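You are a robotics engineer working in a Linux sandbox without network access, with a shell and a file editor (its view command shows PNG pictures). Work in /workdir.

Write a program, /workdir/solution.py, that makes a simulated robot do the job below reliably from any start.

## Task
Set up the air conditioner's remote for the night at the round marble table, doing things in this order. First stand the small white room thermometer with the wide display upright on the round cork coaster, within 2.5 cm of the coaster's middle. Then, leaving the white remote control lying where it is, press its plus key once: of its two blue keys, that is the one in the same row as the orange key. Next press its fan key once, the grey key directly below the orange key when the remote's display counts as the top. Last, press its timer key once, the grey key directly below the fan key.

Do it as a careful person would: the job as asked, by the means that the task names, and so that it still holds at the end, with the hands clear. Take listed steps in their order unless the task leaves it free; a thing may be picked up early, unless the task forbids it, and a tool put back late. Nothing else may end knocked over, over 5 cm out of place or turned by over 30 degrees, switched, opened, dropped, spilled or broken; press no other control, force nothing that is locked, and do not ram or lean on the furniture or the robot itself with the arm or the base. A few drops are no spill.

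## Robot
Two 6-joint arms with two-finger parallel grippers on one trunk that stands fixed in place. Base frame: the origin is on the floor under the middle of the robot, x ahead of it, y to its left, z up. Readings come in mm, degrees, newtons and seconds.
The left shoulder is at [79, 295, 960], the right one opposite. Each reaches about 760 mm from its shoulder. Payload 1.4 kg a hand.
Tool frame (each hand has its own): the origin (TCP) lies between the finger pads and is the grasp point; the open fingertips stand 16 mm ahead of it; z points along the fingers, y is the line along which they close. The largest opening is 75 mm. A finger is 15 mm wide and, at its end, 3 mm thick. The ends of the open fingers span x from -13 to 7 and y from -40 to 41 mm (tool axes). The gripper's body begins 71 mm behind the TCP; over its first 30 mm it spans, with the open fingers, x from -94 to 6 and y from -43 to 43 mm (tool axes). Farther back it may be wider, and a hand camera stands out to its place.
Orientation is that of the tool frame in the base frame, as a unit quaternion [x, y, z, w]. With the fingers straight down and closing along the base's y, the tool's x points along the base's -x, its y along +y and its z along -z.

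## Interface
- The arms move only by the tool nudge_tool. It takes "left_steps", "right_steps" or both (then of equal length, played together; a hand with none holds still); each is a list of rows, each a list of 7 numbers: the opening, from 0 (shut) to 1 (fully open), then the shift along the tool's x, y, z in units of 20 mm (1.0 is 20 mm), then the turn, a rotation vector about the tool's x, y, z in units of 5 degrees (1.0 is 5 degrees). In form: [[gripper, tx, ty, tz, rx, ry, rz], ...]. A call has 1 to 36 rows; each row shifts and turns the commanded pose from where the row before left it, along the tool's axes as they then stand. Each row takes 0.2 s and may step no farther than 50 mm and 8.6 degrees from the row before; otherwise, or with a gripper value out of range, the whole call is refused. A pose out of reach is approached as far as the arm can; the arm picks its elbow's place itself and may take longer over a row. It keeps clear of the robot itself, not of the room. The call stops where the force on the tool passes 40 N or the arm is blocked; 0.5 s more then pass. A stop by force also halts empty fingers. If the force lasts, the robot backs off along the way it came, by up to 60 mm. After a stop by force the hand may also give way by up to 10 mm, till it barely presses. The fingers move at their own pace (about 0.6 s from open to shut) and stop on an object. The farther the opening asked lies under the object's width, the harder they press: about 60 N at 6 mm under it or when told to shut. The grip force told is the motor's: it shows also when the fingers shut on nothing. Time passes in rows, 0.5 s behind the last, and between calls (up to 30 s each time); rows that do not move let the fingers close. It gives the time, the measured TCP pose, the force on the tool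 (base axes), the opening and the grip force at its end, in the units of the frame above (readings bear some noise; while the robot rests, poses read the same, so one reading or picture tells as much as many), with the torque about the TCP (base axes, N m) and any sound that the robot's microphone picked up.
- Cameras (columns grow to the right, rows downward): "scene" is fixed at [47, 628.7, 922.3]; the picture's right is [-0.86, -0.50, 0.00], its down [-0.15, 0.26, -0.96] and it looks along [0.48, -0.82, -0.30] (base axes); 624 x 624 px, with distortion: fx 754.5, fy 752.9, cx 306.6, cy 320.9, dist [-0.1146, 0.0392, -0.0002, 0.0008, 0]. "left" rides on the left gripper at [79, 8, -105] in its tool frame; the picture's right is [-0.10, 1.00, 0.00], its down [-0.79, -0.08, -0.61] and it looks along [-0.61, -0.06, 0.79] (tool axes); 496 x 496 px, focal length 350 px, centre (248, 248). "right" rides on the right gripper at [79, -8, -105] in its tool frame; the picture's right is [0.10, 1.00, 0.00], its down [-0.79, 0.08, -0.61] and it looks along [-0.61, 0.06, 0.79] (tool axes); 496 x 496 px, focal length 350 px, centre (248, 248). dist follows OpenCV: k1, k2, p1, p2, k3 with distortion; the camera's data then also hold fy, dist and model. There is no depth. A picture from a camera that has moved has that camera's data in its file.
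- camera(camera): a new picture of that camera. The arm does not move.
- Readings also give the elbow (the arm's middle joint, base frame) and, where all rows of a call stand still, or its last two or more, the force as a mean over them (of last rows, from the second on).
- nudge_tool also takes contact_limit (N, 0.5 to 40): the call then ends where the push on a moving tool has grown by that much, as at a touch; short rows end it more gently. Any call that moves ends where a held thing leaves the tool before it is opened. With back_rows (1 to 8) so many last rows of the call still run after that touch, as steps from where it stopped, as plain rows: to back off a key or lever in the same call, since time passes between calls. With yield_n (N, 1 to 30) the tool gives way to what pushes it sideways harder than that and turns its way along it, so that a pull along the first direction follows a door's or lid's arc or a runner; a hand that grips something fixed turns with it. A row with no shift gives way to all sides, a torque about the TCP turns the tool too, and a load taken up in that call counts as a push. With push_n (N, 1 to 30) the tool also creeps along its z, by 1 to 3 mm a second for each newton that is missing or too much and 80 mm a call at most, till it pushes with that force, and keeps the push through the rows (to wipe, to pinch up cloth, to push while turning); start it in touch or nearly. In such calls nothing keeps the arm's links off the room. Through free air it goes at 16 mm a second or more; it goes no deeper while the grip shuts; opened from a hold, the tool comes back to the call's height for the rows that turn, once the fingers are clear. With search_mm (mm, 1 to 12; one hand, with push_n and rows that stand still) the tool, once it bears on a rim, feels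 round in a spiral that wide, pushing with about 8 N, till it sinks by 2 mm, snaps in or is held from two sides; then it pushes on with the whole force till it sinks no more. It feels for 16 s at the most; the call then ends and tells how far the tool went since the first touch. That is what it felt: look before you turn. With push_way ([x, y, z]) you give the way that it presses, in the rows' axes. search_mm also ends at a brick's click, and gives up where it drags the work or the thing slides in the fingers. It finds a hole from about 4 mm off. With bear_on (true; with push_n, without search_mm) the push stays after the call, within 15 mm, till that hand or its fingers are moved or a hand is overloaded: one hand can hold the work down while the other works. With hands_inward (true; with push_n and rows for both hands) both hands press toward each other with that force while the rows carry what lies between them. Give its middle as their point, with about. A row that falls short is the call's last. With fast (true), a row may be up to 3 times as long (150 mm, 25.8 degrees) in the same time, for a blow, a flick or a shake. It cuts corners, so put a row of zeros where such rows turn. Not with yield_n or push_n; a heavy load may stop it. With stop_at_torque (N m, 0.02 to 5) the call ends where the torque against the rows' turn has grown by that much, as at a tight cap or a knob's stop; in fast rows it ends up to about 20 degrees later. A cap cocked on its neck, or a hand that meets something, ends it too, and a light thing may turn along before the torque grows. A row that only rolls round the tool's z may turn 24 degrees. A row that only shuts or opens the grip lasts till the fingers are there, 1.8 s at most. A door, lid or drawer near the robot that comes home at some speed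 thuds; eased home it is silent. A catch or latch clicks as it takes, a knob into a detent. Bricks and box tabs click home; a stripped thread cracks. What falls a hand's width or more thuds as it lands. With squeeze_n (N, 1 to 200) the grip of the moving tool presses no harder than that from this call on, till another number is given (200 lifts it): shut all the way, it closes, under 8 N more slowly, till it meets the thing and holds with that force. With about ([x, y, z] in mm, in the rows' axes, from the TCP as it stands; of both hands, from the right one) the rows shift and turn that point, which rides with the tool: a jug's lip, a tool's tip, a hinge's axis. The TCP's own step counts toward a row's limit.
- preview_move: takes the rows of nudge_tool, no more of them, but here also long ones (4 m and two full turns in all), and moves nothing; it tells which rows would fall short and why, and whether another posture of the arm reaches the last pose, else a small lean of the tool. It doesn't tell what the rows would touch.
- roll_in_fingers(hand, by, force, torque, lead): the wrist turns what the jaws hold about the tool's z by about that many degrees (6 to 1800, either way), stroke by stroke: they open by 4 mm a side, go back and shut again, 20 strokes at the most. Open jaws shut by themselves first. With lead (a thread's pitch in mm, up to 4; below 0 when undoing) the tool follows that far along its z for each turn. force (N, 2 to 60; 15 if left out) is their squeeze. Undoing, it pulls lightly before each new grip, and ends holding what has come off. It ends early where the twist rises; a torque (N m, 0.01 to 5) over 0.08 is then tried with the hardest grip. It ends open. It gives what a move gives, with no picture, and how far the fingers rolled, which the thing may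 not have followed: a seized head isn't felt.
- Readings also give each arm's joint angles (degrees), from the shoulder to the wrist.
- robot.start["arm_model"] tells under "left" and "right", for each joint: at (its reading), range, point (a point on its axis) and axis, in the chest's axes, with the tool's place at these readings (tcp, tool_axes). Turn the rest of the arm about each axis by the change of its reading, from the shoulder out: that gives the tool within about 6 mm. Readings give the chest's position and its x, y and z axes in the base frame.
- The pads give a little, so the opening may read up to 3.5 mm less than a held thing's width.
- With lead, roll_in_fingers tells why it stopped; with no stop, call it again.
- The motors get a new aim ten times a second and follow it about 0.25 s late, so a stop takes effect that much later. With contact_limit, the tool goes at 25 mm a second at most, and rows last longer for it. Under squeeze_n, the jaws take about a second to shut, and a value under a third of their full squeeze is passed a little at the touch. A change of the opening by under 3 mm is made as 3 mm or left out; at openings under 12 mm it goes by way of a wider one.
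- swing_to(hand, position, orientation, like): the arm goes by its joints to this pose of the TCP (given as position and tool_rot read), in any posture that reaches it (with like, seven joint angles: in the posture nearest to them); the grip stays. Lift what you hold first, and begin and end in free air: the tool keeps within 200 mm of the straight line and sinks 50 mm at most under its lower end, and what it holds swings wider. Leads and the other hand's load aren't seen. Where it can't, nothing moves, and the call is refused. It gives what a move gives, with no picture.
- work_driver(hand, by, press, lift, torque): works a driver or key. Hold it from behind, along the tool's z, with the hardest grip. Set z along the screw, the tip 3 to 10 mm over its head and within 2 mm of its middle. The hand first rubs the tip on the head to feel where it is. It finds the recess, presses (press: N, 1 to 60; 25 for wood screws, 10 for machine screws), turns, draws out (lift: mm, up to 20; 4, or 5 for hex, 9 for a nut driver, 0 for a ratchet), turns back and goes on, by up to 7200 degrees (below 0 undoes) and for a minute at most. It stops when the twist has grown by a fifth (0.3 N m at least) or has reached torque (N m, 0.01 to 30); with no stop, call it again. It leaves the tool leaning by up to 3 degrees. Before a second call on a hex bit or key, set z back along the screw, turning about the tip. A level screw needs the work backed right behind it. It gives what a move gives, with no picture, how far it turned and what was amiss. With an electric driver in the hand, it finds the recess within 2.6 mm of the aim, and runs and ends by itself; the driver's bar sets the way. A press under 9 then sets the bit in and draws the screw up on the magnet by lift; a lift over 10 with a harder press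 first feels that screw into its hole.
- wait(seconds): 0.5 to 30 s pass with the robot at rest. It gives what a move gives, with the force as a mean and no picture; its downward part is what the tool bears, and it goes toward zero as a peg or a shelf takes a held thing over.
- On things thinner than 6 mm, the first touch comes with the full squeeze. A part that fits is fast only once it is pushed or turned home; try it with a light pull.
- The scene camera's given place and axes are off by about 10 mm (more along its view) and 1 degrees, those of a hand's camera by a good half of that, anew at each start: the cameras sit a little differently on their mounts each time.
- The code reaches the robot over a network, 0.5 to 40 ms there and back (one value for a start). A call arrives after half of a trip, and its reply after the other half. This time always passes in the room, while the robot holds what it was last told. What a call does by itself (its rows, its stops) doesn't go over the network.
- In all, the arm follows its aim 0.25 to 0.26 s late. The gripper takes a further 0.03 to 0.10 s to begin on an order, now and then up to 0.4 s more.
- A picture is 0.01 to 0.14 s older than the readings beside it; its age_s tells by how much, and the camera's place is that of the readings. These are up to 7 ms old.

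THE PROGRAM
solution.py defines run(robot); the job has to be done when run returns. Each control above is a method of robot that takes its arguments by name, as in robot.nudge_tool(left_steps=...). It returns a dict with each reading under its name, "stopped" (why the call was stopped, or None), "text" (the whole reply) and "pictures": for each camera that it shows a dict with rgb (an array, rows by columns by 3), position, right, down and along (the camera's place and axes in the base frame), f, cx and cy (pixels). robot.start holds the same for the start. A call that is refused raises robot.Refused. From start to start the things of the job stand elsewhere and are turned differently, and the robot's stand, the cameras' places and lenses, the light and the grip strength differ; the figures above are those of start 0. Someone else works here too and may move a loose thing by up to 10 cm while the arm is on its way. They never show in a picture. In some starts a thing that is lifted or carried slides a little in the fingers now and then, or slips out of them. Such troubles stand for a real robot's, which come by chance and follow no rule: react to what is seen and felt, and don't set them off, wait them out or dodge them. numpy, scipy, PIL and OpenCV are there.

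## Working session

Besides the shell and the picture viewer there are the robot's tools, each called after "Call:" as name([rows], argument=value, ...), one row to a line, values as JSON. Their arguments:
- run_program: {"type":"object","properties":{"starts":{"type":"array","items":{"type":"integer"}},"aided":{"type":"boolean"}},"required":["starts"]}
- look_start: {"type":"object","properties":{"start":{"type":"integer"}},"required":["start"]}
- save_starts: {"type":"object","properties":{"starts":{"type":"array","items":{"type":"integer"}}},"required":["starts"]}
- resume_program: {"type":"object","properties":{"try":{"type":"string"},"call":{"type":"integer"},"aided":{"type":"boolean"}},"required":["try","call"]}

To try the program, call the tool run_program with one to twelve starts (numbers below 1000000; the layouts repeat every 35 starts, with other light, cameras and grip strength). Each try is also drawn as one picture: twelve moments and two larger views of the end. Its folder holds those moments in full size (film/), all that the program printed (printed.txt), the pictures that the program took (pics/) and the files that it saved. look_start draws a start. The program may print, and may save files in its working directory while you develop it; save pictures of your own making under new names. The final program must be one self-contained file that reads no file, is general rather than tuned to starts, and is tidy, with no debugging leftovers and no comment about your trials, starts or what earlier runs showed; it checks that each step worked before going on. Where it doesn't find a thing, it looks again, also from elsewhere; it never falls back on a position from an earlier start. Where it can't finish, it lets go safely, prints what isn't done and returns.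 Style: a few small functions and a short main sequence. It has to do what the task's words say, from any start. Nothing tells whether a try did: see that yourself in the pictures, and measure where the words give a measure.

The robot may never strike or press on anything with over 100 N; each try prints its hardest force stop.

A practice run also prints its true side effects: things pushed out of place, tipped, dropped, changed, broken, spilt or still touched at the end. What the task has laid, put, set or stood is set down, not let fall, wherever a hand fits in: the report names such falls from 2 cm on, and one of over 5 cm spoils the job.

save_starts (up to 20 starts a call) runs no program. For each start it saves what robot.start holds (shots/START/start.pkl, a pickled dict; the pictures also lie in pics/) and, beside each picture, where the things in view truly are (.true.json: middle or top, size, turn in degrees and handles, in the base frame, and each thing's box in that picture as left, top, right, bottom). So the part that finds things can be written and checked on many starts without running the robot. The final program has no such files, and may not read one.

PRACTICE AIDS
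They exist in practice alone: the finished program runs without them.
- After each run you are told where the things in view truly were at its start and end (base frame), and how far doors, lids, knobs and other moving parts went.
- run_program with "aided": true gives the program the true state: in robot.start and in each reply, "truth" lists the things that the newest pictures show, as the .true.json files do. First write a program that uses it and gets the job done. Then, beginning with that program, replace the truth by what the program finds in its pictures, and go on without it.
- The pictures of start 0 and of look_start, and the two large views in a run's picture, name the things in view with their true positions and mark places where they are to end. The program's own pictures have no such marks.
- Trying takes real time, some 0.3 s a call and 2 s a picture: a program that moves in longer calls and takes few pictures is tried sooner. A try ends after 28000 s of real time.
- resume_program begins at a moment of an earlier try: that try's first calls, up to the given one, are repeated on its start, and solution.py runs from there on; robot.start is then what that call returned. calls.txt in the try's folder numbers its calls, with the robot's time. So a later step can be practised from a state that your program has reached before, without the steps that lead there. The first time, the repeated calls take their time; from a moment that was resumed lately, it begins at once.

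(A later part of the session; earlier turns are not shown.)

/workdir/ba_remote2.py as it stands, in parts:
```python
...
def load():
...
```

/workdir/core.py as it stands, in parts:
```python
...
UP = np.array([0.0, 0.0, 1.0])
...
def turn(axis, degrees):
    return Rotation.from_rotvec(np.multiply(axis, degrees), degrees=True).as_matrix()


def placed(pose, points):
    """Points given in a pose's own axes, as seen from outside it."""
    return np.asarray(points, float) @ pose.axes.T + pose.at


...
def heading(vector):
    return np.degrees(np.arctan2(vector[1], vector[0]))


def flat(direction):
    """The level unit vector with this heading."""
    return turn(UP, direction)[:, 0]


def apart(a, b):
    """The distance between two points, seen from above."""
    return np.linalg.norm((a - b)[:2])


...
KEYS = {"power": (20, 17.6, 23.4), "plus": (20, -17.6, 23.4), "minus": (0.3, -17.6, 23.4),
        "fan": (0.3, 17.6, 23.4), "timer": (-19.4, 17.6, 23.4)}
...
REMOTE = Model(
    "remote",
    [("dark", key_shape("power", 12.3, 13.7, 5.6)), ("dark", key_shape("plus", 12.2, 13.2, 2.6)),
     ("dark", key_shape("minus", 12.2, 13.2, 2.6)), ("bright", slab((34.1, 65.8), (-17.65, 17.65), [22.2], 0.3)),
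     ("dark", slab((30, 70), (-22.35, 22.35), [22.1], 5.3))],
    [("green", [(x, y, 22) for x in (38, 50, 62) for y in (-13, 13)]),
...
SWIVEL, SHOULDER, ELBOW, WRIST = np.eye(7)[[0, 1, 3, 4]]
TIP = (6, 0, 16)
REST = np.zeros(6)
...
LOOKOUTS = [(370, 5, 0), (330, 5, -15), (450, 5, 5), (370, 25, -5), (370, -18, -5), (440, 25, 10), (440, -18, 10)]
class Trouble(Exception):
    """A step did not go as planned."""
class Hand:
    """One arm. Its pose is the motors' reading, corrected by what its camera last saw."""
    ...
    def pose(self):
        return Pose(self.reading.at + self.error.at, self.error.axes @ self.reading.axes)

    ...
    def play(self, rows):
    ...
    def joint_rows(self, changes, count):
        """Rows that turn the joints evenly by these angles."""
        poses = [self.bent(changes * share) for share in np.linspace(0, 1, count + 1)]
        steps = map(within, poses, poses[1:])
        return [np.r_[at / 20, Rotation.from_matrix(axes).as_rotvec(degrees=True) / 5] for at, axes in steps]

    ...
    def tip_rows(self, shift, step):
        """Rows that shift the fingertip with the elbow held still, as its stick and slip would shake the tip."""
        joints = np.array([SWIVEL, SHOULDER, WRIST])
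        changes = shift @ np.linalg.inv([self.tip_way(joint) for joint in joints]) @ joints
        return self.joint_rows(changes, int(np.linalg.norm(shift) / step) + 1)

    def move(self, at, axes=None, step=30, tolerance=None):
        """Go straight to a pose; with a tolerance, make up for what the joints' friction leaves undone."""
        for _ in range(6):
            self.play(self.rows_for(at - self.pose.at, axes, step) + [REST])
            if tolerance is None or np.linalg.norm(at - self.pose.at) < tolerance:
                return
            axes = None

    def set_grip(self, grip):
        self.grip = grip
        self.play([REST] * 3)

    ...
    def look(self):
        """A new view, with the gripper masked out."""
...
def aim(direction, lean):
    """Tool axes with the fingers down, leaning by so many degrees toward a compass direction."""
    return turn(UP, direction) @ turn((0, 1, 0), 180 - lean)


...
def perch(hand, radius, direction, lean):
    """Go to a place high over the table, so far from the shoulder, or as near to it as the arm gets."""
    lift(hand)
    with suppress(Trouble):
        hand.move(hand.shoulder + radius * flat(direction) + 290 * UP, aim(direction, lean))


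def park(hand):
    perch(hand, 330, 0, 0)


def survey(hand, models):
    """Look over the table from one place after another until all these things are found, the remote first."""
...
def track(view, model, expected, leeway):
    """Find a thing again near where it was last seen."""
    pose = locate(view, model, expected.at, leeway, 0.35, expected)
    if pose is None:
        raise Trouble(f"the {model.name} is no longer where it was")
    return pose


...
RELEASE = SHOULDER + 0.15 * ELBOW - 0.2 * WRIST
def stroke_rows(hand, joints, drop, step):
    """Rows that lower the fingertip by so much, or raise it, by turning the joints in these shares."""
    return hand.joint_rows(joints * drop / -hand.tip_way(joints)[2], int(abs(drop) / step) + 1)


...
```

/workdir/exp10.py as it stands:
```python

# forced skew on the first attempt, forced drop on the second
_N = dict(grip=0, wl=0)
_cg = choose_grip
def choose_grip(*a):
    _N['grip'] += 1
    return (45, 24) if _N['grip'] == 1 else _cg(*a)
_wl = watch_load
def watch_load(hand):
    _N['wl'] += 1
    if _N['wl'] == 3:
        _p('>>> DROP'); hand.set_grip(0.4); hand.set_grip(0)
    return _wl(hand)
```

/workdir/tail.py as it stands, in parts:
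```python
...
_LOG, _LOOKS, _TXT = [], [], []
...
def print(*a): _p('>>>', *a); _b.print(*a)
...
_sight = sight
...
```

Call:
run_program(starts=[124,128,129,141,152,163], aided=true)

```text
start 124: the program ran to its end; ended at 2642 s after 1725 calls; force stops 0; side effects: none; picture: runs/032_start124/film.png
truly, at the start (base frame, mm): room thermometer middle [487.0, 66.0, 592.0], turned -90.0 degrees; coaster top [610.0, 40.0, 556.0], turned -91.0 degrees; white remote plus key middle [468.0, -129.0, 573.0], slid to -0.0 (shut 0.0, open 1.0); white remote fan key middle [446.0, -95.0, 573.0], slid to -0.0 (shut 0.0, open 1.0); white remote timer key middle [427.0, -96.0, 573.0], slid to -0.0 (shut 0.0, open 1.0); white remote light key middle [429.0, -132.0, 573.0], slid to -0.0 (shut 0.0, open 1.0); white remote minus key middle [448.0, -130.0, 573.0], slid to -0.0 (shut 0.0, open 1.0); white remote turbo key middle [428.0, -114.0, 573.0], slid to -0.0 (shut 0.0, open 1.0); white remote swing key middle [447.0, -113.0, 573.0], slid to -0.0 (shut 0.0, open 1.0); white remote mode key middle [467.0, -111.0, 573.0], slid to -0.0 (shut 0.0, open 1.0); white remote control middle [447.0, -113.0, 561.0], turned -86.0 degrees; white remote power key middle [466.0, -94.0, 573.0], slid to -0.0 (shut 0.0, open 1.0); white remote battery lid middle [398.0, -116.0, 552.0], slid to 0.0 (shut 0.0, open 54.0); coaster middle [610.0, 40.0, 553.0], turned -91.0 degrees; remote stand middle [674.0, -162.0, 600.0], turned -90.0 degrees; round marble table middle [494.0, -82.0, 275.0], turned -90.0 degrees
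truly, at the end (base frame, mm): room thermometer middle [487.0, 66.0, 592.0], turned -90.0 degrees; coaster top [610.0, 40.0, 556.0], turned -91.0 degrees; white remote plus key middle [456.0, -136.0, 573.0], slid to -0.0 (shut 0.0, open 1.0); white remote fan key middle [433.0, -103.0, 573.0], slid to -0.0 (shut 0.0, open 1.0); white remote timer key middle [414.0, -104.0, 573.0], slid to -0.0 (shut 0.0, open 1.0); white remote swing key middle [435.0, -120.0, 573.0], slid to -0.0 (shut 0.0, open 1.0); white remote power key middle [453.0, -101.0, 573.0], slid to -0.0 (shut 0.0, open 1.0); white remote turbo key middle [416.0, -122.0, 573.0], slid to -0.0 (shut 0.0, open 1.0); white remote mode key middle [455.0, -118.0, 573.0], slid to -0.0 (shut 0.0, open 1.0); white remote control middle [435.0, -120.0, 561.0], turned -85.0 degrees; white remote minus key middle [436.0, -138.0, 573.0], slid to -0.0 (shut 0.0, open 1.0); white remote light key middle [418.0, -140.0, 573.0], slid to -0.0 (shut 0.0, open 1.0); round marble table middle [494.0, -82.0, 275.0], turned -90.0 degrees; coaster middle [610.0, 40.0, 553.0], turned -91.0 degrees; remote stand middle [674.0, -162.0, 600.0], turned -90.0 degrees
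truly, parts that move: white remote plus key slides from 0 (shut) to 1 (open) mm: -0 at the start, -0 to -0 on the way, -0 at the end; white remote fan key slides from 0 (shut) to 1 (open) mm: -0 at the start, -0 to -0 on the way, -0 at the end; white remote timer key slides from 0 (shut) to 1 (open) mm: -0 at the start, -0 to -0 on the way, -0 at the end; white remote light key slides from 0 (shut) to 1 (open) mm: -0 at the start, -0 to -0 on the way, -0 at the end; white remote minus key slides from 0 (shut) to 1 (open) mm: -0 at the start, -0 to -0 on the way, -0 at the end; white remote turbo key slides from 0 (shut) to 1 (open) mm: -0 at the start, -0 to -0 on the way, -0 at the end; white remote swing key slides from 0 (shut) to 1 (open) mm: -0 at the start, -0 to -0 on the way, -0 at the end; white remote mode key slides from 0 (shut) to 1 (open) mm: -0 at the start, -0 to -0 on the way, -0 at the end
heard  looks 0

start 128: the program ran to its end; ended at 2734 s after 1735 calls; force stops 0; side effects: none; picture: runs/032_start128/film.png
truly, at the start (base frame, mm): room thermometer middle [492.0, -13.0, 592.0], turned -90.0 degrees; coaster top [598.0, 103.0, 556.0], turned -61.0 degrees; white remote plus key middle [418.0, -129.0, 573.0], slid to -0.0 (shut 0.0, open 1.0); white remote fan key middle [396.0, -95.0, 573.0], slid to -0.0 (shut 0.0, open 1.0); white remote timer key middle [377.0, -96.0, 573.0], slid to -0.0 (shut 0.0, open 1.0); white remote minus key middle [398.0, -130.0, 573.0], slid to -0.0 (shut 0.0, open 1.0); white remote light key middle [379.0, -131.0, 573.0], slid to -0.0 (shut 0.0, open 1.0); white remote mode key middle [417.0, -111.0, 573.0], slid to -0.0 (shut 0.0, open 1.0); white remote swing key middle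 [397.0, -113.0, 573.0], slid to -0.0 (shut 0.0, open 1.0); white remote turbo key middle [378.0, -114.0, 573.0], slid to -0.0 (shut 0.0, open 1.0); white remote control middle [397.0, -113.0, 561.0], turned -86.0 degrees; white remote power key middle [416.0, -94.0, 573.0], slid to -0.0 (shut 0.0, open 1.0); white remote battery lid middle [348.0, -116.0, 552.0], slid to 0.0 (shut 0.0, open 54.0); remote stand middle [624.0, -162.0, 600.0], turned -90.0 degrees; coaster middle [598.0, 103.0, 553.0], turned -61.0 degrees; round marble table middle [444.0, -82.0, 275.0], turned -90.0 degrees
truly, at the end (base frame, mm): room thermometer middle [570.0, -38.0, 592.0], turned -87.0 degrees; coaster top [598.0, 103.0, 556.0], turned -61.0 degrees; white remote plus key middle [404.0, -135.0, 573.0], slid to -0.0 (shut 0.0, open 1.0); white remote fan key middle [381.0, -102.0, 573.0], slid to -0.0 (shut 0.0, open 1.0); white remote timer key middle [362.0, -104.0, 573.0], slid to -0.0 (shut 0.0, open 1.0); white remote swing key middle [383.0, -120.0, 573.0], slid to -0.0 (shut 0.0, open 1.0); white remote power key middle [401.0, -100.0, 573.0], slid to -0.0 (shut 0.0, open 1.0); white remote turbo key middle [364.0, -121.0, 573.0], slid to -0.0 (shut 0.0, open 1.0); white remote mode key middle [403.0, -118.0, 573.0], slid to -0.0 (shut 0.0, open 1.0); white remote control middle [383.0, -120.0, 561.0], turned -85.0 degrees; white remote minus key middle [384.0, -137.0, 573.0], slid to -0.0 (shut 0.0, open 1.0); white remote light key middle [365.0, -139.0, 573.0], slid to -0.0 (shut 0.0, open 1.0); white remote battery lid middle [334.0, -124.0, 552.0], slid to 0.0 (shut 0.0, open 54.0); round marble table middle [444.0, -82.0, 275.0], turned -90.0 degrees; remote stand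 middle [624.0, -162.0, 600.0], turned -90.0 degrees; coaster middle [598.0, 103.0, 553.0], turned -61.0 degrees
truly, parts that move: white remote plus key slides from 0 (shut) to 1 (open) mm: -0 at the start, -0 to -0 on the way, -0 at the end; white remote fan key slides from 0 (shut) to 1 (open) mm: -0 at the start, -0 to -0 on the way, -0 at the end; white remote timer key slides from 0 (shut) to 1 (open) mm: -0 at the start, -0 to -0 on the way, -0 at the end; white remote minus key slides from 0 (shut) to 1 (open) mm: -0 at the start, -0 to -0 on the way, -0 at the end; white remote light key slides from 0 (shut) to 1 (open) mm: -0 at the start, -0 to -0 on the way, -0 at the end; white remote mode key slides from 0 (shut) to 1 (open) mm: -0 at the start, -0 to -0 on the way, -0 at the end; white remote swing key slides from 0 (shut) to 1 (open) mm: -0 at the start, -0 to -0 on the way, -0 at the end; white remote turbo key slides from 0 (shut) to 1 (open) mm: -0 at the start, -0 to -0 on the way, -0 at the end
heard  looks 0

start 129: the program ran to its end; ended at 2644 s after 1701 calls; force stops 0; side effects: none; picture: runs/032_start129/film.png
truly, at the start (base frame, mm): room thermometer middle [448.0, 153.0, 592.0], turned -90.0 degrees; coaster top [628.0, 160.0, 556.0], turned 129.0 degrees; white remote plus key middle [518.0, -29.0, 573.0], slid to -0.0 (shut 0.0, open 1.0); white remote fan key middle [496.0, 5.0, 573.0], slid to -0.0 (shut 0.0, open 1.0); white remote timer key middle [477.0, 4.0, 573.0], slid to -0.0 (shut 0.0, open 1.0); coaster middle [628.0, 160.0, 553.0], turned 129.0 degrees; white remote light key middle [479.0, -32.0, 573.0], slid to -0.0 (shut 0.0, open 1.0); white remote turbo key middle [478.0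, -14.0, 573.0], slid to -0.0 (shut 0.0, open 1.0); white remote minus key middle [498.0, -30.0, 573.0], slid to -0.0 (shut 0.0, open 1.0); white remote power key middle [516.0, 6.0, 573.0], slid to -0.0 (shut 0.0, open 1.0); white remote swing key middle [497.0, -13.0, 573.0], slid to -0.0 (shut 0.0, open 1.0); white remote mode key middle [517.0, -11.0, 573.0], slid to -0.0 (shut 0.0, open 1.0); white remote control middle [497.0, -13.0, 561.0], turned -86.0 degrees; round marble table middle [545.0, 18.0, 275.0], turned -90.0 degrees
truly, at the end (base frame, mm): room thermometer middle [448.0, 153.0, 592.0], turned -90.0 degrees; coaster top [628.0, 160.0, 556.0], turned 129.0 degrees; white remote plus key middle [511.0, -34.0, 573.0], slid to -0.0 (shut 0.0, open 1.0); white remote fan key middle [488.0, -1.0, 573.0], slid to -0.0 (shut 0.0, open 1.0); white remote timer key middle [469.0, -3.0, 573.0], slid to -0.0 (shut 0.0, open 1.0); white remote turbo key middle [470.0, -20.0, 573.0], slid to -0.0 (shut 0.0, open 1.0); white remote swing key middle [489.0, -19.0, 573.0], slid to -0.0 (shut 0.0, open 1.0); white remote light key middle [472.0, -38.0, 573.0], slid to -0.0 (shut 0.0, open 1.0); white remote power key middle [508.0, 1.0, 573.0], slid to -0.0 (shut 0.0, open 1.0); white remote control middle [490.0, -19.0, 561.0], turned -85.0 degrees; white remote minus key middle [491.0, -36.0, 573.0], slid to -0.0 (shut 0.0, open 1.0); white remote mode key middle [509.0, -17.0, 573.0], slid to -0.0 (shut 0.0, open 1.0); white remote battery lid middle [440.0, -23.0, 552.0], slid to 0.0 (shut 0.0, open 54.0); round marble table middle [545.0, 18.0, 275.0], turned -90.0 degrees; coaster middle [628.0, 160.0, 553.0], turned 129.0 degrees; remote stand middle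 [724.0, -62.0, 600.0], turned -90.0 degrees
truly, parts that move: white remote plus key slides from 0 (shut) to 1 (open) mm: -0 at the start, -0 to -0 on the way, -0 at the end; white remote fan key slides from 0 (shut) to 1 (open) mm: -0 at the start, -0 to -0 on the way, -0 at the end; white remote timer key slides from 0 (shut) to 1 (open) mm: -0 at the start, -0 to -0 on the way, -0 at the end; white remote light key slides from 0 (shut) to 1 (open) mm: -0 at the start, -0 to -0 on the way, -0 at the end; white remote turbo key slides from 0 (shut) to 1 (open) mm: -0 at the start, -0 to -0 on the way, -0 at the end; white remote minus key slides from 0 (shut) to 1 (open) mm: -0 at the start, -0 to -0 on the way, -0 at the end; white remote power key slides from 0 (shut) to 1 (open) mm: -0 at the start, -0 to -0 on the way, -0 at the end; white remote swing key slides from 0 (shut) to 1 (open) mm: -0 at the start, -0 to -0 on the way, -0 at the end
heard  looks 0

start 141: the program ran to its end; ended at 2659 s after 1705 calls; force stops 0; side effects: none; picture: runs/032_start141/film.png
truly, at the start (base frame, mm): room thermometer middle [406.0, -2.0, 592.0], turned -90.0 degrees; coaster top [601.0, 38.0, 556.0], turned -131.0 degrees; white remote plus key middle [418.0, -129.0, 573.0], slid to -0.0 (shut 0.0, open 1.0); white remote fan key middle [396.0, -95.0, 573.0], slid to -0.0 (shut 0.0, open 1.0); white remote timer key middle [377.0, -96.0, 573.0], slid to -0.0 (shut 0.0, open 1.0); white remote light key middle [379.0, -131.0, 573.0], slid to -0.0 (shut 0.0, open 1.0); white remote minus key middle [398.0, -130.0, 573.0], slid to -0.0 (shut 0.0, open 1.0); white remote turbo key middle [378.0, -114.0, 573.0], slid to -0.0 (shut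 0.0, open 1.0); white remote swing key middle [397.0, -113.0, 573.0], slid to -0.0 (shut 0.0, open 1.0); white remote mode key middle [417.0, -111.0, 573.0], slid to -0.0 (shut 0.0, open 1.0); white remote control middle [397.0, -113.0, 561.0], turned -86.0 degrees; white remote power key middle [416.0, -94.0, 573.0], slid to -0.0 (shut 0.0, open 1.0); white remote battery lid middle [348.0, -116.0, 552.0], slid to 0.0 (shut 0.0, open 54.0); coaster middle [601.0, 38.0, 553.0], turned -131.0 degrees; round marble table middle [444.0, -82.0, 275.0], turned -90.0 degrees; remote stand middle [624.0, -162.0, 600.0], turned -90.0 degrees
truly, at the end (base frame, mm): room thermometer middle [406.0, -2.0, 592.0], turned -90.0 degrees; coaster top [601.0, 38.0, 556.0], turned -131.0 degrees; white remote plus key middle [407.0, -136.0, 573.0], slid to -0.0 (shut 0.0, open 1.0); white remote fan key middle [385.0, -102.0, 573.0], slid to -0.0 (shut 0.0, open 1.0); white remote timer key middle [366.0, -104.0, 573.0], slid to -0.0 (shut 0.0, open 1.0); white remote swing key middle [386.0, -120.0, 573.0], slid to -0.0 (shut 0.0, open 1.0); white remote power key middle [404.0, -101.0, 573.0], slid to -0.0 (shut 0.0, open 1.0); white remote turbo key middle [367.0, -121.0, 573.0], slid to -0.0 (shut 0.0, open 1.0); white remote mode key middle [406.0, -118.0, 573.0], slid to -0.0 (shut 0.0, open 1.0); white remote control middle [387.0, -120.0, 561.0], turned -85.0 degrees; white remote minus key middle [388.0, -137.0, 573.0], slid to -0.0 (shut 0.0, open 1.0); white remote light key middle [369.0, -139.0, 573.0], slid to -0.0 (shut 0.0, open 1.0); white remote battery lid middle [337.0, -124.0, 552.0], slid to 0.0 (shut 0.0, open 54.0); round marble table middle [444.0, -82.0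, 275.0], turned -90.0 degrees; remote stand middle [624.0, -162.0, 600.0], turned -90.0 degrees; coaster middle [601.0, 38.0, 553.0], turned -131.0 degrees
truly, parts that move: white remote plus key slides from 0 (shut) to 1 (open) mm: -0 at the start, -0 to -0 on the way, -0 at the end; white remote fan key slides from 0 (shut) to 1 (open) mm: -0 at the start, -0 to -0 on the way, -0 at the end; white remote timer key slides from 0 (shut) to 1 (open) mm: -0 at the start, -0 to -0 on the way, -0 at the end; white remote light key slides from 0 (shut) to 1 (open) mm: -0 at the start, -0 to -0 on the way, -0 at the end; white remote minus key slides from 0 (shut) to 1 (open) mm: -0 at the start, -0 to -0 on the way, -0 at the end; white remote turbo key slides from 0 (shut) to 1 (open) mm: -0 at the start, -0 to -0 on the way, -0 at the end; white remote swing key slides from 0 (shut) to 1 (open) mm: -0 at the start, -0 to -0 on the way, -0 at the end; white remote mode key slides from 0 (shut) to 1 (open) mm: -0 at the start, -0 to -0 on the way, -0 at the end
heard  looks 0

start 152: the program ran to its end; ended at 2619 s after 1730 calls; force stops 0; side effects: none; picture: runs/032_start152/film.png
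truly, at the start (base frame, mm): room thermometer middle [320.0, 0.0, 592.0], turned -90.0 degrees; coaster top [515.0, 67.0, 556.0], turned -3.0 degrees; white remote plus key middle [468.0, -79.0, 573.0], slid to -0.0 (shut 0.0, open 1.0); white remote fan key middle [446.0, -45.0, 573.0], slid to -0.0 (shut 0.0, open 1.0); white remote timer key middle [427.0, -46.0, 573.0], slid to -0.0 (shut 0.0, open 1.0); white remote power key middle [466.0, -44.0, 573.0], slid to -0.0 (shut 0.0, open 1.0); coaster middle [515.0, 67.0, 553.0], turned -3.0 degrees; white remote turbo key middle [428.0, -64.0, 573.0], slid to -0.0 (shut 0.0, open 1.0); white remote swing key middle [447.0, -63.0, 573.0], slid to -0.0 (shut 0.0, open 1.0); white remote mode key middle [467.0, -61.0, 573.0], slid to -0.0 (shut 0.0, open 1.0); white remote light key middle [429.0, -82.0, 573.0], slid to -0.0 (shut 0.0, open 1.0); white remote control middle [447.0, -63.0, 561.0], turned -86.0 degrees; white remote minus key middle [448.0, -80.0, 573.0], slid to -0.0 (shut 0.0, open 1.0); round marble table middle [494.0, -32.0, 275.0], turned -90.0 degrees; remote stand middle [674.0, -112.0, 600.0], turned -90.0 degrees
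truly, at the end (base frame, mm): room thermometer middle [320.0, 0.0, 592.0], turned -90.0 degrees; coaster top [515.0, 67.0, 556.0], turned -3.0 degrees; white remote plus key middle [456.0, -86.0, 573.0], slid to -0.0 (shut 0.0, open 1.0); white remote fan key middle [434.0, -52.0, 573.0], slid to -0.0 (shut 0.0, open 1.0); white remote timer key middle [415.0, -54.0, 573.0], slid to -0.0 (shut 0.0, open 1.0); white remote turbo key middle [416.0, -71.0, 573.0], slid to -0.0 (shut 0.0, open 1.0); white remote swing key middle [435.0, -70.0, 573.0], slid to -0.0 (shut 0.0, open 1.0); white remote power key middle [454.0, -51.0, 573.0], slid to -0.0 (shut 0.0, open 1.0); white remote light key middle [417.0, -89.0, 573.0], slid to -0.0 (shut 0.0, open 1.0); white remote mode key middle [455.0, -69.0, 573.0], slid to -0.0 (shut 0.0, open 1.0); white remote control middle [436.0, -70.0, 561.0], turned -87.0 degrees; white remote minus key middle [436.0, -88.0, 573.0], slid to -0.0 (shut 0.0, open 1.0); white remote battery lid middle [386.0, -73.0, 552.0], slid to 0.0 (shut 0.0, open 54.0); round marble table middle [494.0, -32.0, 275.0], turned -90.0 degrees; coaster middle [515.0, 67.0, 553.0], turned -3.0 degrees; remote stand middle [674.0, -112.0, 600.0], turned -90.0 degrees
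truly, parts that move: white remote plus key slides from 0 (shut) to 1 (open) mm: -0 at the start, -0 to -0 on the way, -0 at the end; white remote fan key slides from 0 (shut) to 1 (open) mm: -0 at the start, -0 to -0 on the way, -0 at the end; white remote timer key slides from 0 (shut) to 1 (open) mm: -0 at the start, -0 to -0 on the way, -0 at the end; white remote power key slides from 0 (shut) to 1 (open) mm: -0 at the start, -0 to -0 on the way, -0 at the end; white remote turbo key slides from 0 (shut) to 1 (open) mm: -0 at the start, -0 to -0 on the way, -0 at the end; white remote swing key slides from 0 (shut) to 1 (open) mm: -0 at the start, -0 to -0 on the way, -0 at the end; white remote mode key slides from 0 (shut) to 1 (open) mm: -0 at the start, -0 to -0 on the way, -0 at the end; white remote light key slides from 0 (shut) to 1 (open) mm: -0 at the start, -0 to -0 on the way, -0 at the end
heard  looks 0

start 163: the program ran to its end; ended at 2693 s after 1707 calls; force stops 0; side effects: none; picture: runs/032_start163/film.png
truly, at the start (base frame, mm): room thermometer middle [492.0, -13.0, 592.0], turned -90.0 degrees; coaster top [598.0, 103.0, 556.0], turned -61.0 degrees; white remote plus key middle [418.0, -129.0, 573.0], slid to -0.0 (shut 0.0, open 1.0); white remote fan key middle [396.0, -95.0, 573.0], slid to -0.0 (shut 0.0, open 1.0); white remote timer key middle [377.0, -96.0, 573.0], slid to -0.0 (shut 0.0, open 1.0); white remote power key middle [416.0, -94.0, 573.0], slid to -0.0 (shut 0.0, open 1.0); white remote light key middle [379.0, -131.0, 573.0], slid to -0.0 (shut 0.0, open 1.0); white remote minus key middle [398.0, -130.0, 573.0], slid to -0.0 (shut 0.0, open 1.0); white remote turbo key middle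 [378.0, -114.0, 573.0], slid to -0.0 (shut 0.0, open 1.0); white remote swing key middle [397.0, -113.0, 573.0], slid to -0.0 (shut 0.0, open 1.0); white remote mode key middle [417.0, -111.0, 573.0], slid to -0.0 (shut 0.0, open 1.0); white remote control middle [397.0, -113.0, 561.0], turned -86.0 degrees; coaster middle [598.0, 103.0, 553.0], turned -61.0 degrees; round marble table middle [444.0, -82.0, 275.0], turned -90.0 degrees; remote stand middle [624.0, -162.0, 600.0], turned -90.0 degrees
truly, at the end (base frame, mm): room thermometer middle [492.0, -13.0, 592.0], turned -90.0 degrees; coaster top [598.0, 103.0, 556.0], turned -61.0 degrees; white remote plus key middle [406.0, -135.0, 573.0], slid to -0.0 (shut 0.0, open 1.0); white remote fan key middle [384.0, -101.0, 573.0], slid to -0.0 (shut 0.0, open 1.0); white remote timer key middle [365.0, -103.0, 573.0], slid to -0.0 (shut 0.0, open 1.0); white remote swing key middle [385.0, -119.0, 573.0], slid to -0.0 (shut 0.0, open 1.0); white remote power key middle [404.0, -100.0, 573.0], slid to -0.0 (shut 0.0, open 1.0); white remote turbo key middle [366.0, -120.0, 573.0], slid to -0.0 (shut 0.0, open 1.0); white remote mode key middle [405.0, -117.0, 573.0], slid to -0.0 (shut 0.0, open 1.0); white remote control middle [386.0, -119.0, 561.0], turned -86.0 degrees; white remote minus key middle [386.0, -137.0, 573.0], slid to -0.0 (shut 0.0, open 1.0); white remote light key middle [367.0, -138.0, 573.0], slid to -0.0 (shut 0.0, open 1.0); round marble table middle [444.0, -82.0, 275.0], turned -90.0 degrees; remote stand middle [624.0, -162.0, 600.0], turned -90.0 degrees; coaster middle [598.0, 103.0, 553.0], turned -61.0 degrees
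truly, parts that move: white remote plus key slides from 0 (shut) to 1 (open) mm: -0 at the start, -0 to -0 on the way, -0 at the end; white remote fan key slides from 0 (shut) to 1 (open) mm: -0 at the start, -0 to -0 on the way, -0 at the end; white remote timer key slides from 0 (shut) to 1 (open) mm: -0 at the start, -0 to -0 on the way, -0 at the end; white remote power key slides from 0 (shut) to 1 (open) mm: -0 at the start, -0 to -0 on the way, -0 at the end; white remote light key slides from 0 (shut) to 1 (open) mm: -0 at the start, -0 to -0 on the way, -0 at the end; white remote minus key slides from 0 (shut) to 1 (open) mm: -0 at the start, -0 to -0 on the way, -0 at the end; white remote turbo key slides from 0 (shut) to 1 (open) mm: -0 at the start, -0 to -0 on the way, -0 at the end; white remote swing key slides from 0 (shut) to 1 (open) mm: -0 at the start, -0 to -0 on the way, -0 at the end
heard  looks 0
```

```bash
cd /workdir; python3 - <<'E'
import json,glob,collections
for f in sorted(glob.glob('/workdir/runs/032_*/res.json')):
    a=json.load(open(f))
    print(f[-22:],dict(collections.Counter(p.get('n',p.get('trouble')) for p in a)),'early',sum(p.get('early',0) for p in a))
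    for i,p in enumerate(a):
        if 'n' in p and (p['n']!=1 or p['early']): print('   ',i,{k:(round(v,1) if isinstance(v,float) else v) for k,v in p.items()})
E
```

```text
/032_start124/res.json {1: 239, 2: 1} early 0
    67 {'lean': 30.4, 'key': 'fan', 'el': 99.5, 'true_lean': 24.7, 'height': 10.7, 'mx': -0.2, 'my': 0.5, 'stops': 3, 'r': 435.0, 'rx': 440.5, 'ry': -107.7, 'n': 2, 'early': 0}
/032_start128/res.json {1: 239, 2: 1} early 0
    2 {'lean': 29.7, 'key': 'timer', 'el': 111.4, 'true_lean': 25.6, 'height': 9.2, 'mx': -0.4, 'my': 0.4, 'stops': 4, 'r': 375.2, 'rx': 399.1, 'ry': -116.4, 'n': 2, 'early': 0}
/032_start129/res.json {1: 238, 2: 2} early 0
    82 {'lean': 38.8, 'key': 'fan', 'el': 73.3, 'true_lean': 31.6, 'height': 9.4, 'mx': 0.3, 'my': 1.0, 'stops': 3, 'r': 532.6, 'rx': 492.5, 'ry': -5.3, 'n': 2, 'early': 0}
    132 {'lean': 39.4, 'key': 'plus', 'el': 74.7, 'true_lean': 31.5, 'height': 9.0, 'mx': 1.5, 'my': -0.5, 'stops': 3, 'r': 529.5, 'rx': 493.0, 'ry': -8.9, 'n': 2, 'early': 0}
/032_start141/res.json {1: 240} early 0
/032_start152/res.json {1: 240} early 0
/032_start163/res.json {2: 2, 1: 238} early 0
    0 {'lean': 29.6, 'key': 'plus', 'el': 106.2, 'true_lean': 25.3, 'height': 11.6, 'mx': 2.1, 'my': -0.5, 'stops': 3, 'r': 394.6, 'rx': 396.9, 'ry': -119.2, 'n': 2, 'early': 0}
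    127 {'lean': 29.8, 'key': 'fan', 'el': 108.9, 'true_lean': 25.0, 'height': 7.9, 'mx': 0.2, 'my': -0.4, 'stops': 3, 'r': 383.8, 'rx': 392.6, 'ry': -120.2, 'n': 2, 'early': 0}
```

```bash
cd /workdir; python3 - <<'E'
import json,glob,collections
for r in range(18,33):
    fs=sorted(glob.glob(f'runs/{r:03d}_*/res.json'))
    if not fs: continue
    a=[(i,p) for f in fs for i,p in enumerate(json.load(open(f))) if 'n' in p]
    c=lambda L:dict(collections.Counter(p['n'] for i,p in L))
    print(r,len(fs),'first3',c([x for x in a if x[0]<3]),'3-12',c([x for x in a if 3<=x[0]<12]),'rest',c([x for x in a if x[0]>=12]))
E
grep -h heard runs/0{19,20,21,22,23,24,26,27,31}_*/printed.txt | sed 's/looks.*//' | sort | uniq -c
```

```text
24 6 first3 {1: 17, 2: 1} 3-12 {1: 52, 2: 2} rest {1: 1311, 2: 45, 3: 4, 0: 2, 4: 2}
25 6 first3 {1: 18} 3-12 {1: 53, 2: 1} rest {1: 1002, 0: 3, 2: 3}
28 6 first3 {1: 18} 3-12 {1: 54} rest {1: 1721, 2: 5, 0: 1}
29 5 first3 {1: 14, 2: 1} 3-12 {1: 35, 2: 10} rest {1: 1076, 2: 202, 0: 5, 3: 7}
30 6 first3 {1: 15, 2: 2} 3-12 {1: 52} rest {1: 1410, 2: 52}
32 6 first3 {1: 16, 2: 2} 3-12 {1: 54} rest {1: 1364, 2: 4}
      8 heard  
     47 heard 1 1 1 
      2 heard 1 1 1 1 1 1 1 1 1 1 1 1 1 1 1 1 1 1 1 1 1 
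      1 heard 1 1 1 1 1 1 1 1 1 1 3 1 1 1 1 1 1 1 1 1 1 
      1 heard 2 1 1 
```

```bash
cd /workdir; python3 st2.py 024 2>&1 | cut -c1-200 | head -40; grep -n "P = dict" exp11.py exp10.py exp9.py | cut -c1-420; grep -h "HEARD" runs/031_start152/log.txt | cut -c1-300
```

```text
024_start35 {1: 223, 2: 12, 3: 2} early 0 {"the right arm can't get there": 2, 'low': 1} el 67 rx [495, 500, 508, 510, 512, 516, 520, 522]
024_start38 {1: 238, 2: 2} early 0 {} el 84 rx [446, 452, 459, 465, 469, 473, 477, 483]
024_start41 {1: 228, 2: 10, 0: 2} early 0 {} el 103 rx [393, 403, 414, 424, 438, 446, 452, 461]
024_start44 {1: 237, 2: 3} early 0 {} el 96 rx [396, 397, 398, 397, 397, 397, 395, 396]
024_start48 {1: 235, 2: 4, 3: 1} early 0 {} el 87 rx [497, 497, 496, 496, 495, 494, 494, 494]
024_start59 {1: 219, 2: 17, 4: 2, 3: 1} early 0 {'low': 1} el 65 rx [494, 494, 494, 493, 494, 490, 489, 488]
1436 multi 54 none 2
lean       [24.00] 26/0 [27.47] 13/0 [30.80]  3/1 [33.72]  4/1 [36.81]  8/0 [40.00]
true_lean  [16.03] 28/0 [21.39] 10/0 [24.92]  3/1 [27.93]  3/1 [31.18] 10/0 [37.77]
w          [0.00]  6/0 [0.14]  8/1 [0.29]  9/0 [0.42] 12/1 [0.56] 19/0 [0.70]
e          [0.00]  8/0 [0.12]  7/0 [0.25]  6/0 [0.37] 16/1 [0.49] 17/1 [0.60]
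speed      [1.50] 14/0 [1.94]  8/0 [2.31]  8/0 [2.72]  9/0 [3.11] 15/2 [3.50]
depth      [10.50] 13/1 [11.66] 11/0 [12.70]  7/0 [13.81] 12/1 [14.81] 11/0 [15.98]
up         [4.02] 17/1 [6.41] 20/1 [8.84]  3/0 [11.32]  7/0 [13.85]  7/0 [16.00]
hold       [0.00] 15/0 [0.50] 19/2 [1.50] 20/0 [2.00]
el         [29.40] 32/0 [69.60]  4/0 [80.10]  2/0 [89.90]  5/1 [98.30] 11/1 [125.10]
back       [0.75] 11/0 [0.95] 14/0 [1.03] 10/0 [1.09]  4/0 [1.18] 15/2 [1.55]
height     [4.07] 13/0 [8.76] 15/0 [9.44]  5/1 [10.05]  3/1 [10.71] 18/0 [14.92]
mx         [-2.20] 12/0 [0.06] 14/0 [0.61]  9/1 [1.05]  8/0 [1.51] 11/1 [2.45]
my         [-2.40]  5/0 [-0.72] 12/1 [-0.30] 17/0 [0.07] 10/1 [0.60] 10/0 [2.33]
{'plus': 20, 'fan': 21, 'timer': 13}
exp11.py:13:        P = dict(lean=rng.uniform(24, 40), w=rng.uniform(0, .7), e=rng.uniform(0, .6), speed=rng.uniform(1.5, 3.5), depth=rng.uniform(10.5, 16), up=rng.uniform(4, 16), hold=int(rng.integers(0, 3)), key=key)
    mv r n15 ~[ 9.5  5.6 18.5] -> [473.8 -66.5 611.8] F [-2.2, -0.6, -3.3] w 0.0 el 94 t 67.5  HEARD click  
    mv r n15 ~[ 8.   5.8 17.3] -> [450.5 -28.4 613.1] F [3.4, 3.1, -5.2] w 0.0 el 93 t 79.6  HEARD click  
    mv r n15 ~[ 8.8  6.7 18.2] -> [430.8 -30.  611.1] F [1.1, 0.2, -4.1] w 0.0 el 96 t 91.1  HEARD click  
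```

```bash
cd /workdir; cat > exp17.py <<'E'

import json
def _run(robot):
    global PUSH
    rng = np.random.default_rng(int(abs(robot.start['right_position'][0] * 100)))
    park(Hand(robot, "left"))
    hand = Hand(robot, "right")
    remote, = survey(hand, [REMOTE])
    hand.set_grip(0)
    out = []
    for n in range(480):
        key = ('plus', 'fan', 'timer')[n % 3]
        b = lambda *a: a[int(rng.integers(len(a)))]
        P = dict(fresh=b(0, 1), hold=b(1, 3), depth=b(11, 13), dl=b(0, 3), e=b(.05, .15), key=key)
        PUSH = SHOULDER + P['e'] * ELBOW + 0.2 * WRIST
        P['lean'] = np.interp(apart(placed(remote, KEYS[key]), hand.shoulder), (430, 570), (29, 43)) + P['dl']
        target = placed(remote, KEYS[key]); direction = heading(target - hand.shoulder)
        axes = aim(direction, P['lean'])
        try:
            c0 = hand.clicks
            if P['fresh']:
                radius, swing, lean = LOOKOUTS[b(0, 0, 1)]
                perch(hand, radius, heading(hand.table - hand.shoulder) - swing, lean)
                target = target + rng.normal(0, 5, 3) * (1, 1, .5)
            hand.move(target + 55 * UP + 55 * flat(direction) - axes @ TIP, axes)
            hand.play(hand.joint_rows(3 * ELBOW, 3))
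            for i, goal in enumerate((28, 18, 10, 10, 10, 10, 10)):
                if i == 2 or n < 3: remote = track(hand.look(), REMOTE, remote, 40)
                height, shift = _sight(hand, remote, key)
                if height < 4: raise Trouble('low')
                if height < 15 and np.linalg.norm(shift) < 2.5: break
                hand.play(hand.tip_rows(shift, 6) + stroke_rows(hand, PUSH, max(0, height - goal), 5))
            else: raise Trouble('unsettled')
            c1 = hand.clicks; sh = shift @ turn(UP, direction)
            P.update(el=hand.joints[3], true_lean=np.degrees(np.arccos(-hand.pose.axes[2, 2])), height=height, mx=sh[0], my=sh[1], stops=i, r=apart(target, hand.shoulder), rx=remote.at[0], ry=remote.at[1])
            hand.play(stroke_rows(hand, PUSH, height + P['depth'], 2.5) + [REST] * P['hold'] + stroke_rows(hand, RELEASE, -28 - P['depth'], 12))
            P.update(n=hand.clicks - c1, early=c1 - c0)
        except (Trouble, robot.Refused) as t:
            P['trouble'] = str(t)
            with suppress(Trouble): hand.move(hand.pose.at + 30 * UP)
        out.append({k: (v if isinstance(v, (str, int)) else float(v)) for k, v in P.items()})
        _LOOKS.clear(); del _LOG[:-8]; _TXT.clear()
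    json.dump(out, open('res.json', 'w'))
    _LOG.clear()
E
cat core.py tail.py exp17.py > solution.py; python3 -c "import solution"
cat > st6.py <<'E'
import json,glob,collections,sys
D=[]
for f in sorted(sum((glob.glob(f'runs/{r}_*/res.json') for r in sys.argv[1:]),[])):
    a=json.load(open(f)); D+=[p for p in a if 'n' in p]
    print(f[5:-9],dict(collections.Counter(p.get('n',p.get('trouble')) for p in a)),'early',sum(p.get('early',0) for p in a))
    for i,p in enumerate(a):
        if p.get('n',0)>1 or p.get('early'): print('   ',i,' '.join(f'{k} {round(v,2) if isinstance(v,float) else v}' for k,v in p.items() if k not in ('rx','ry','lean','r','early')))
for k in D[0]:
    V=sorted({p[k] for p in D})
    if len(V)<4 and k not in ('n','early'): print(k,*[f"{v}: multi {sum(p['n']>1 for p in D if p[k]==v)} none {sum(p['n']==0 for p in D if p[k]==v)} of {sum(p[k]==v for p in D)};" for v in V])
E
```

```text
(no output)
```

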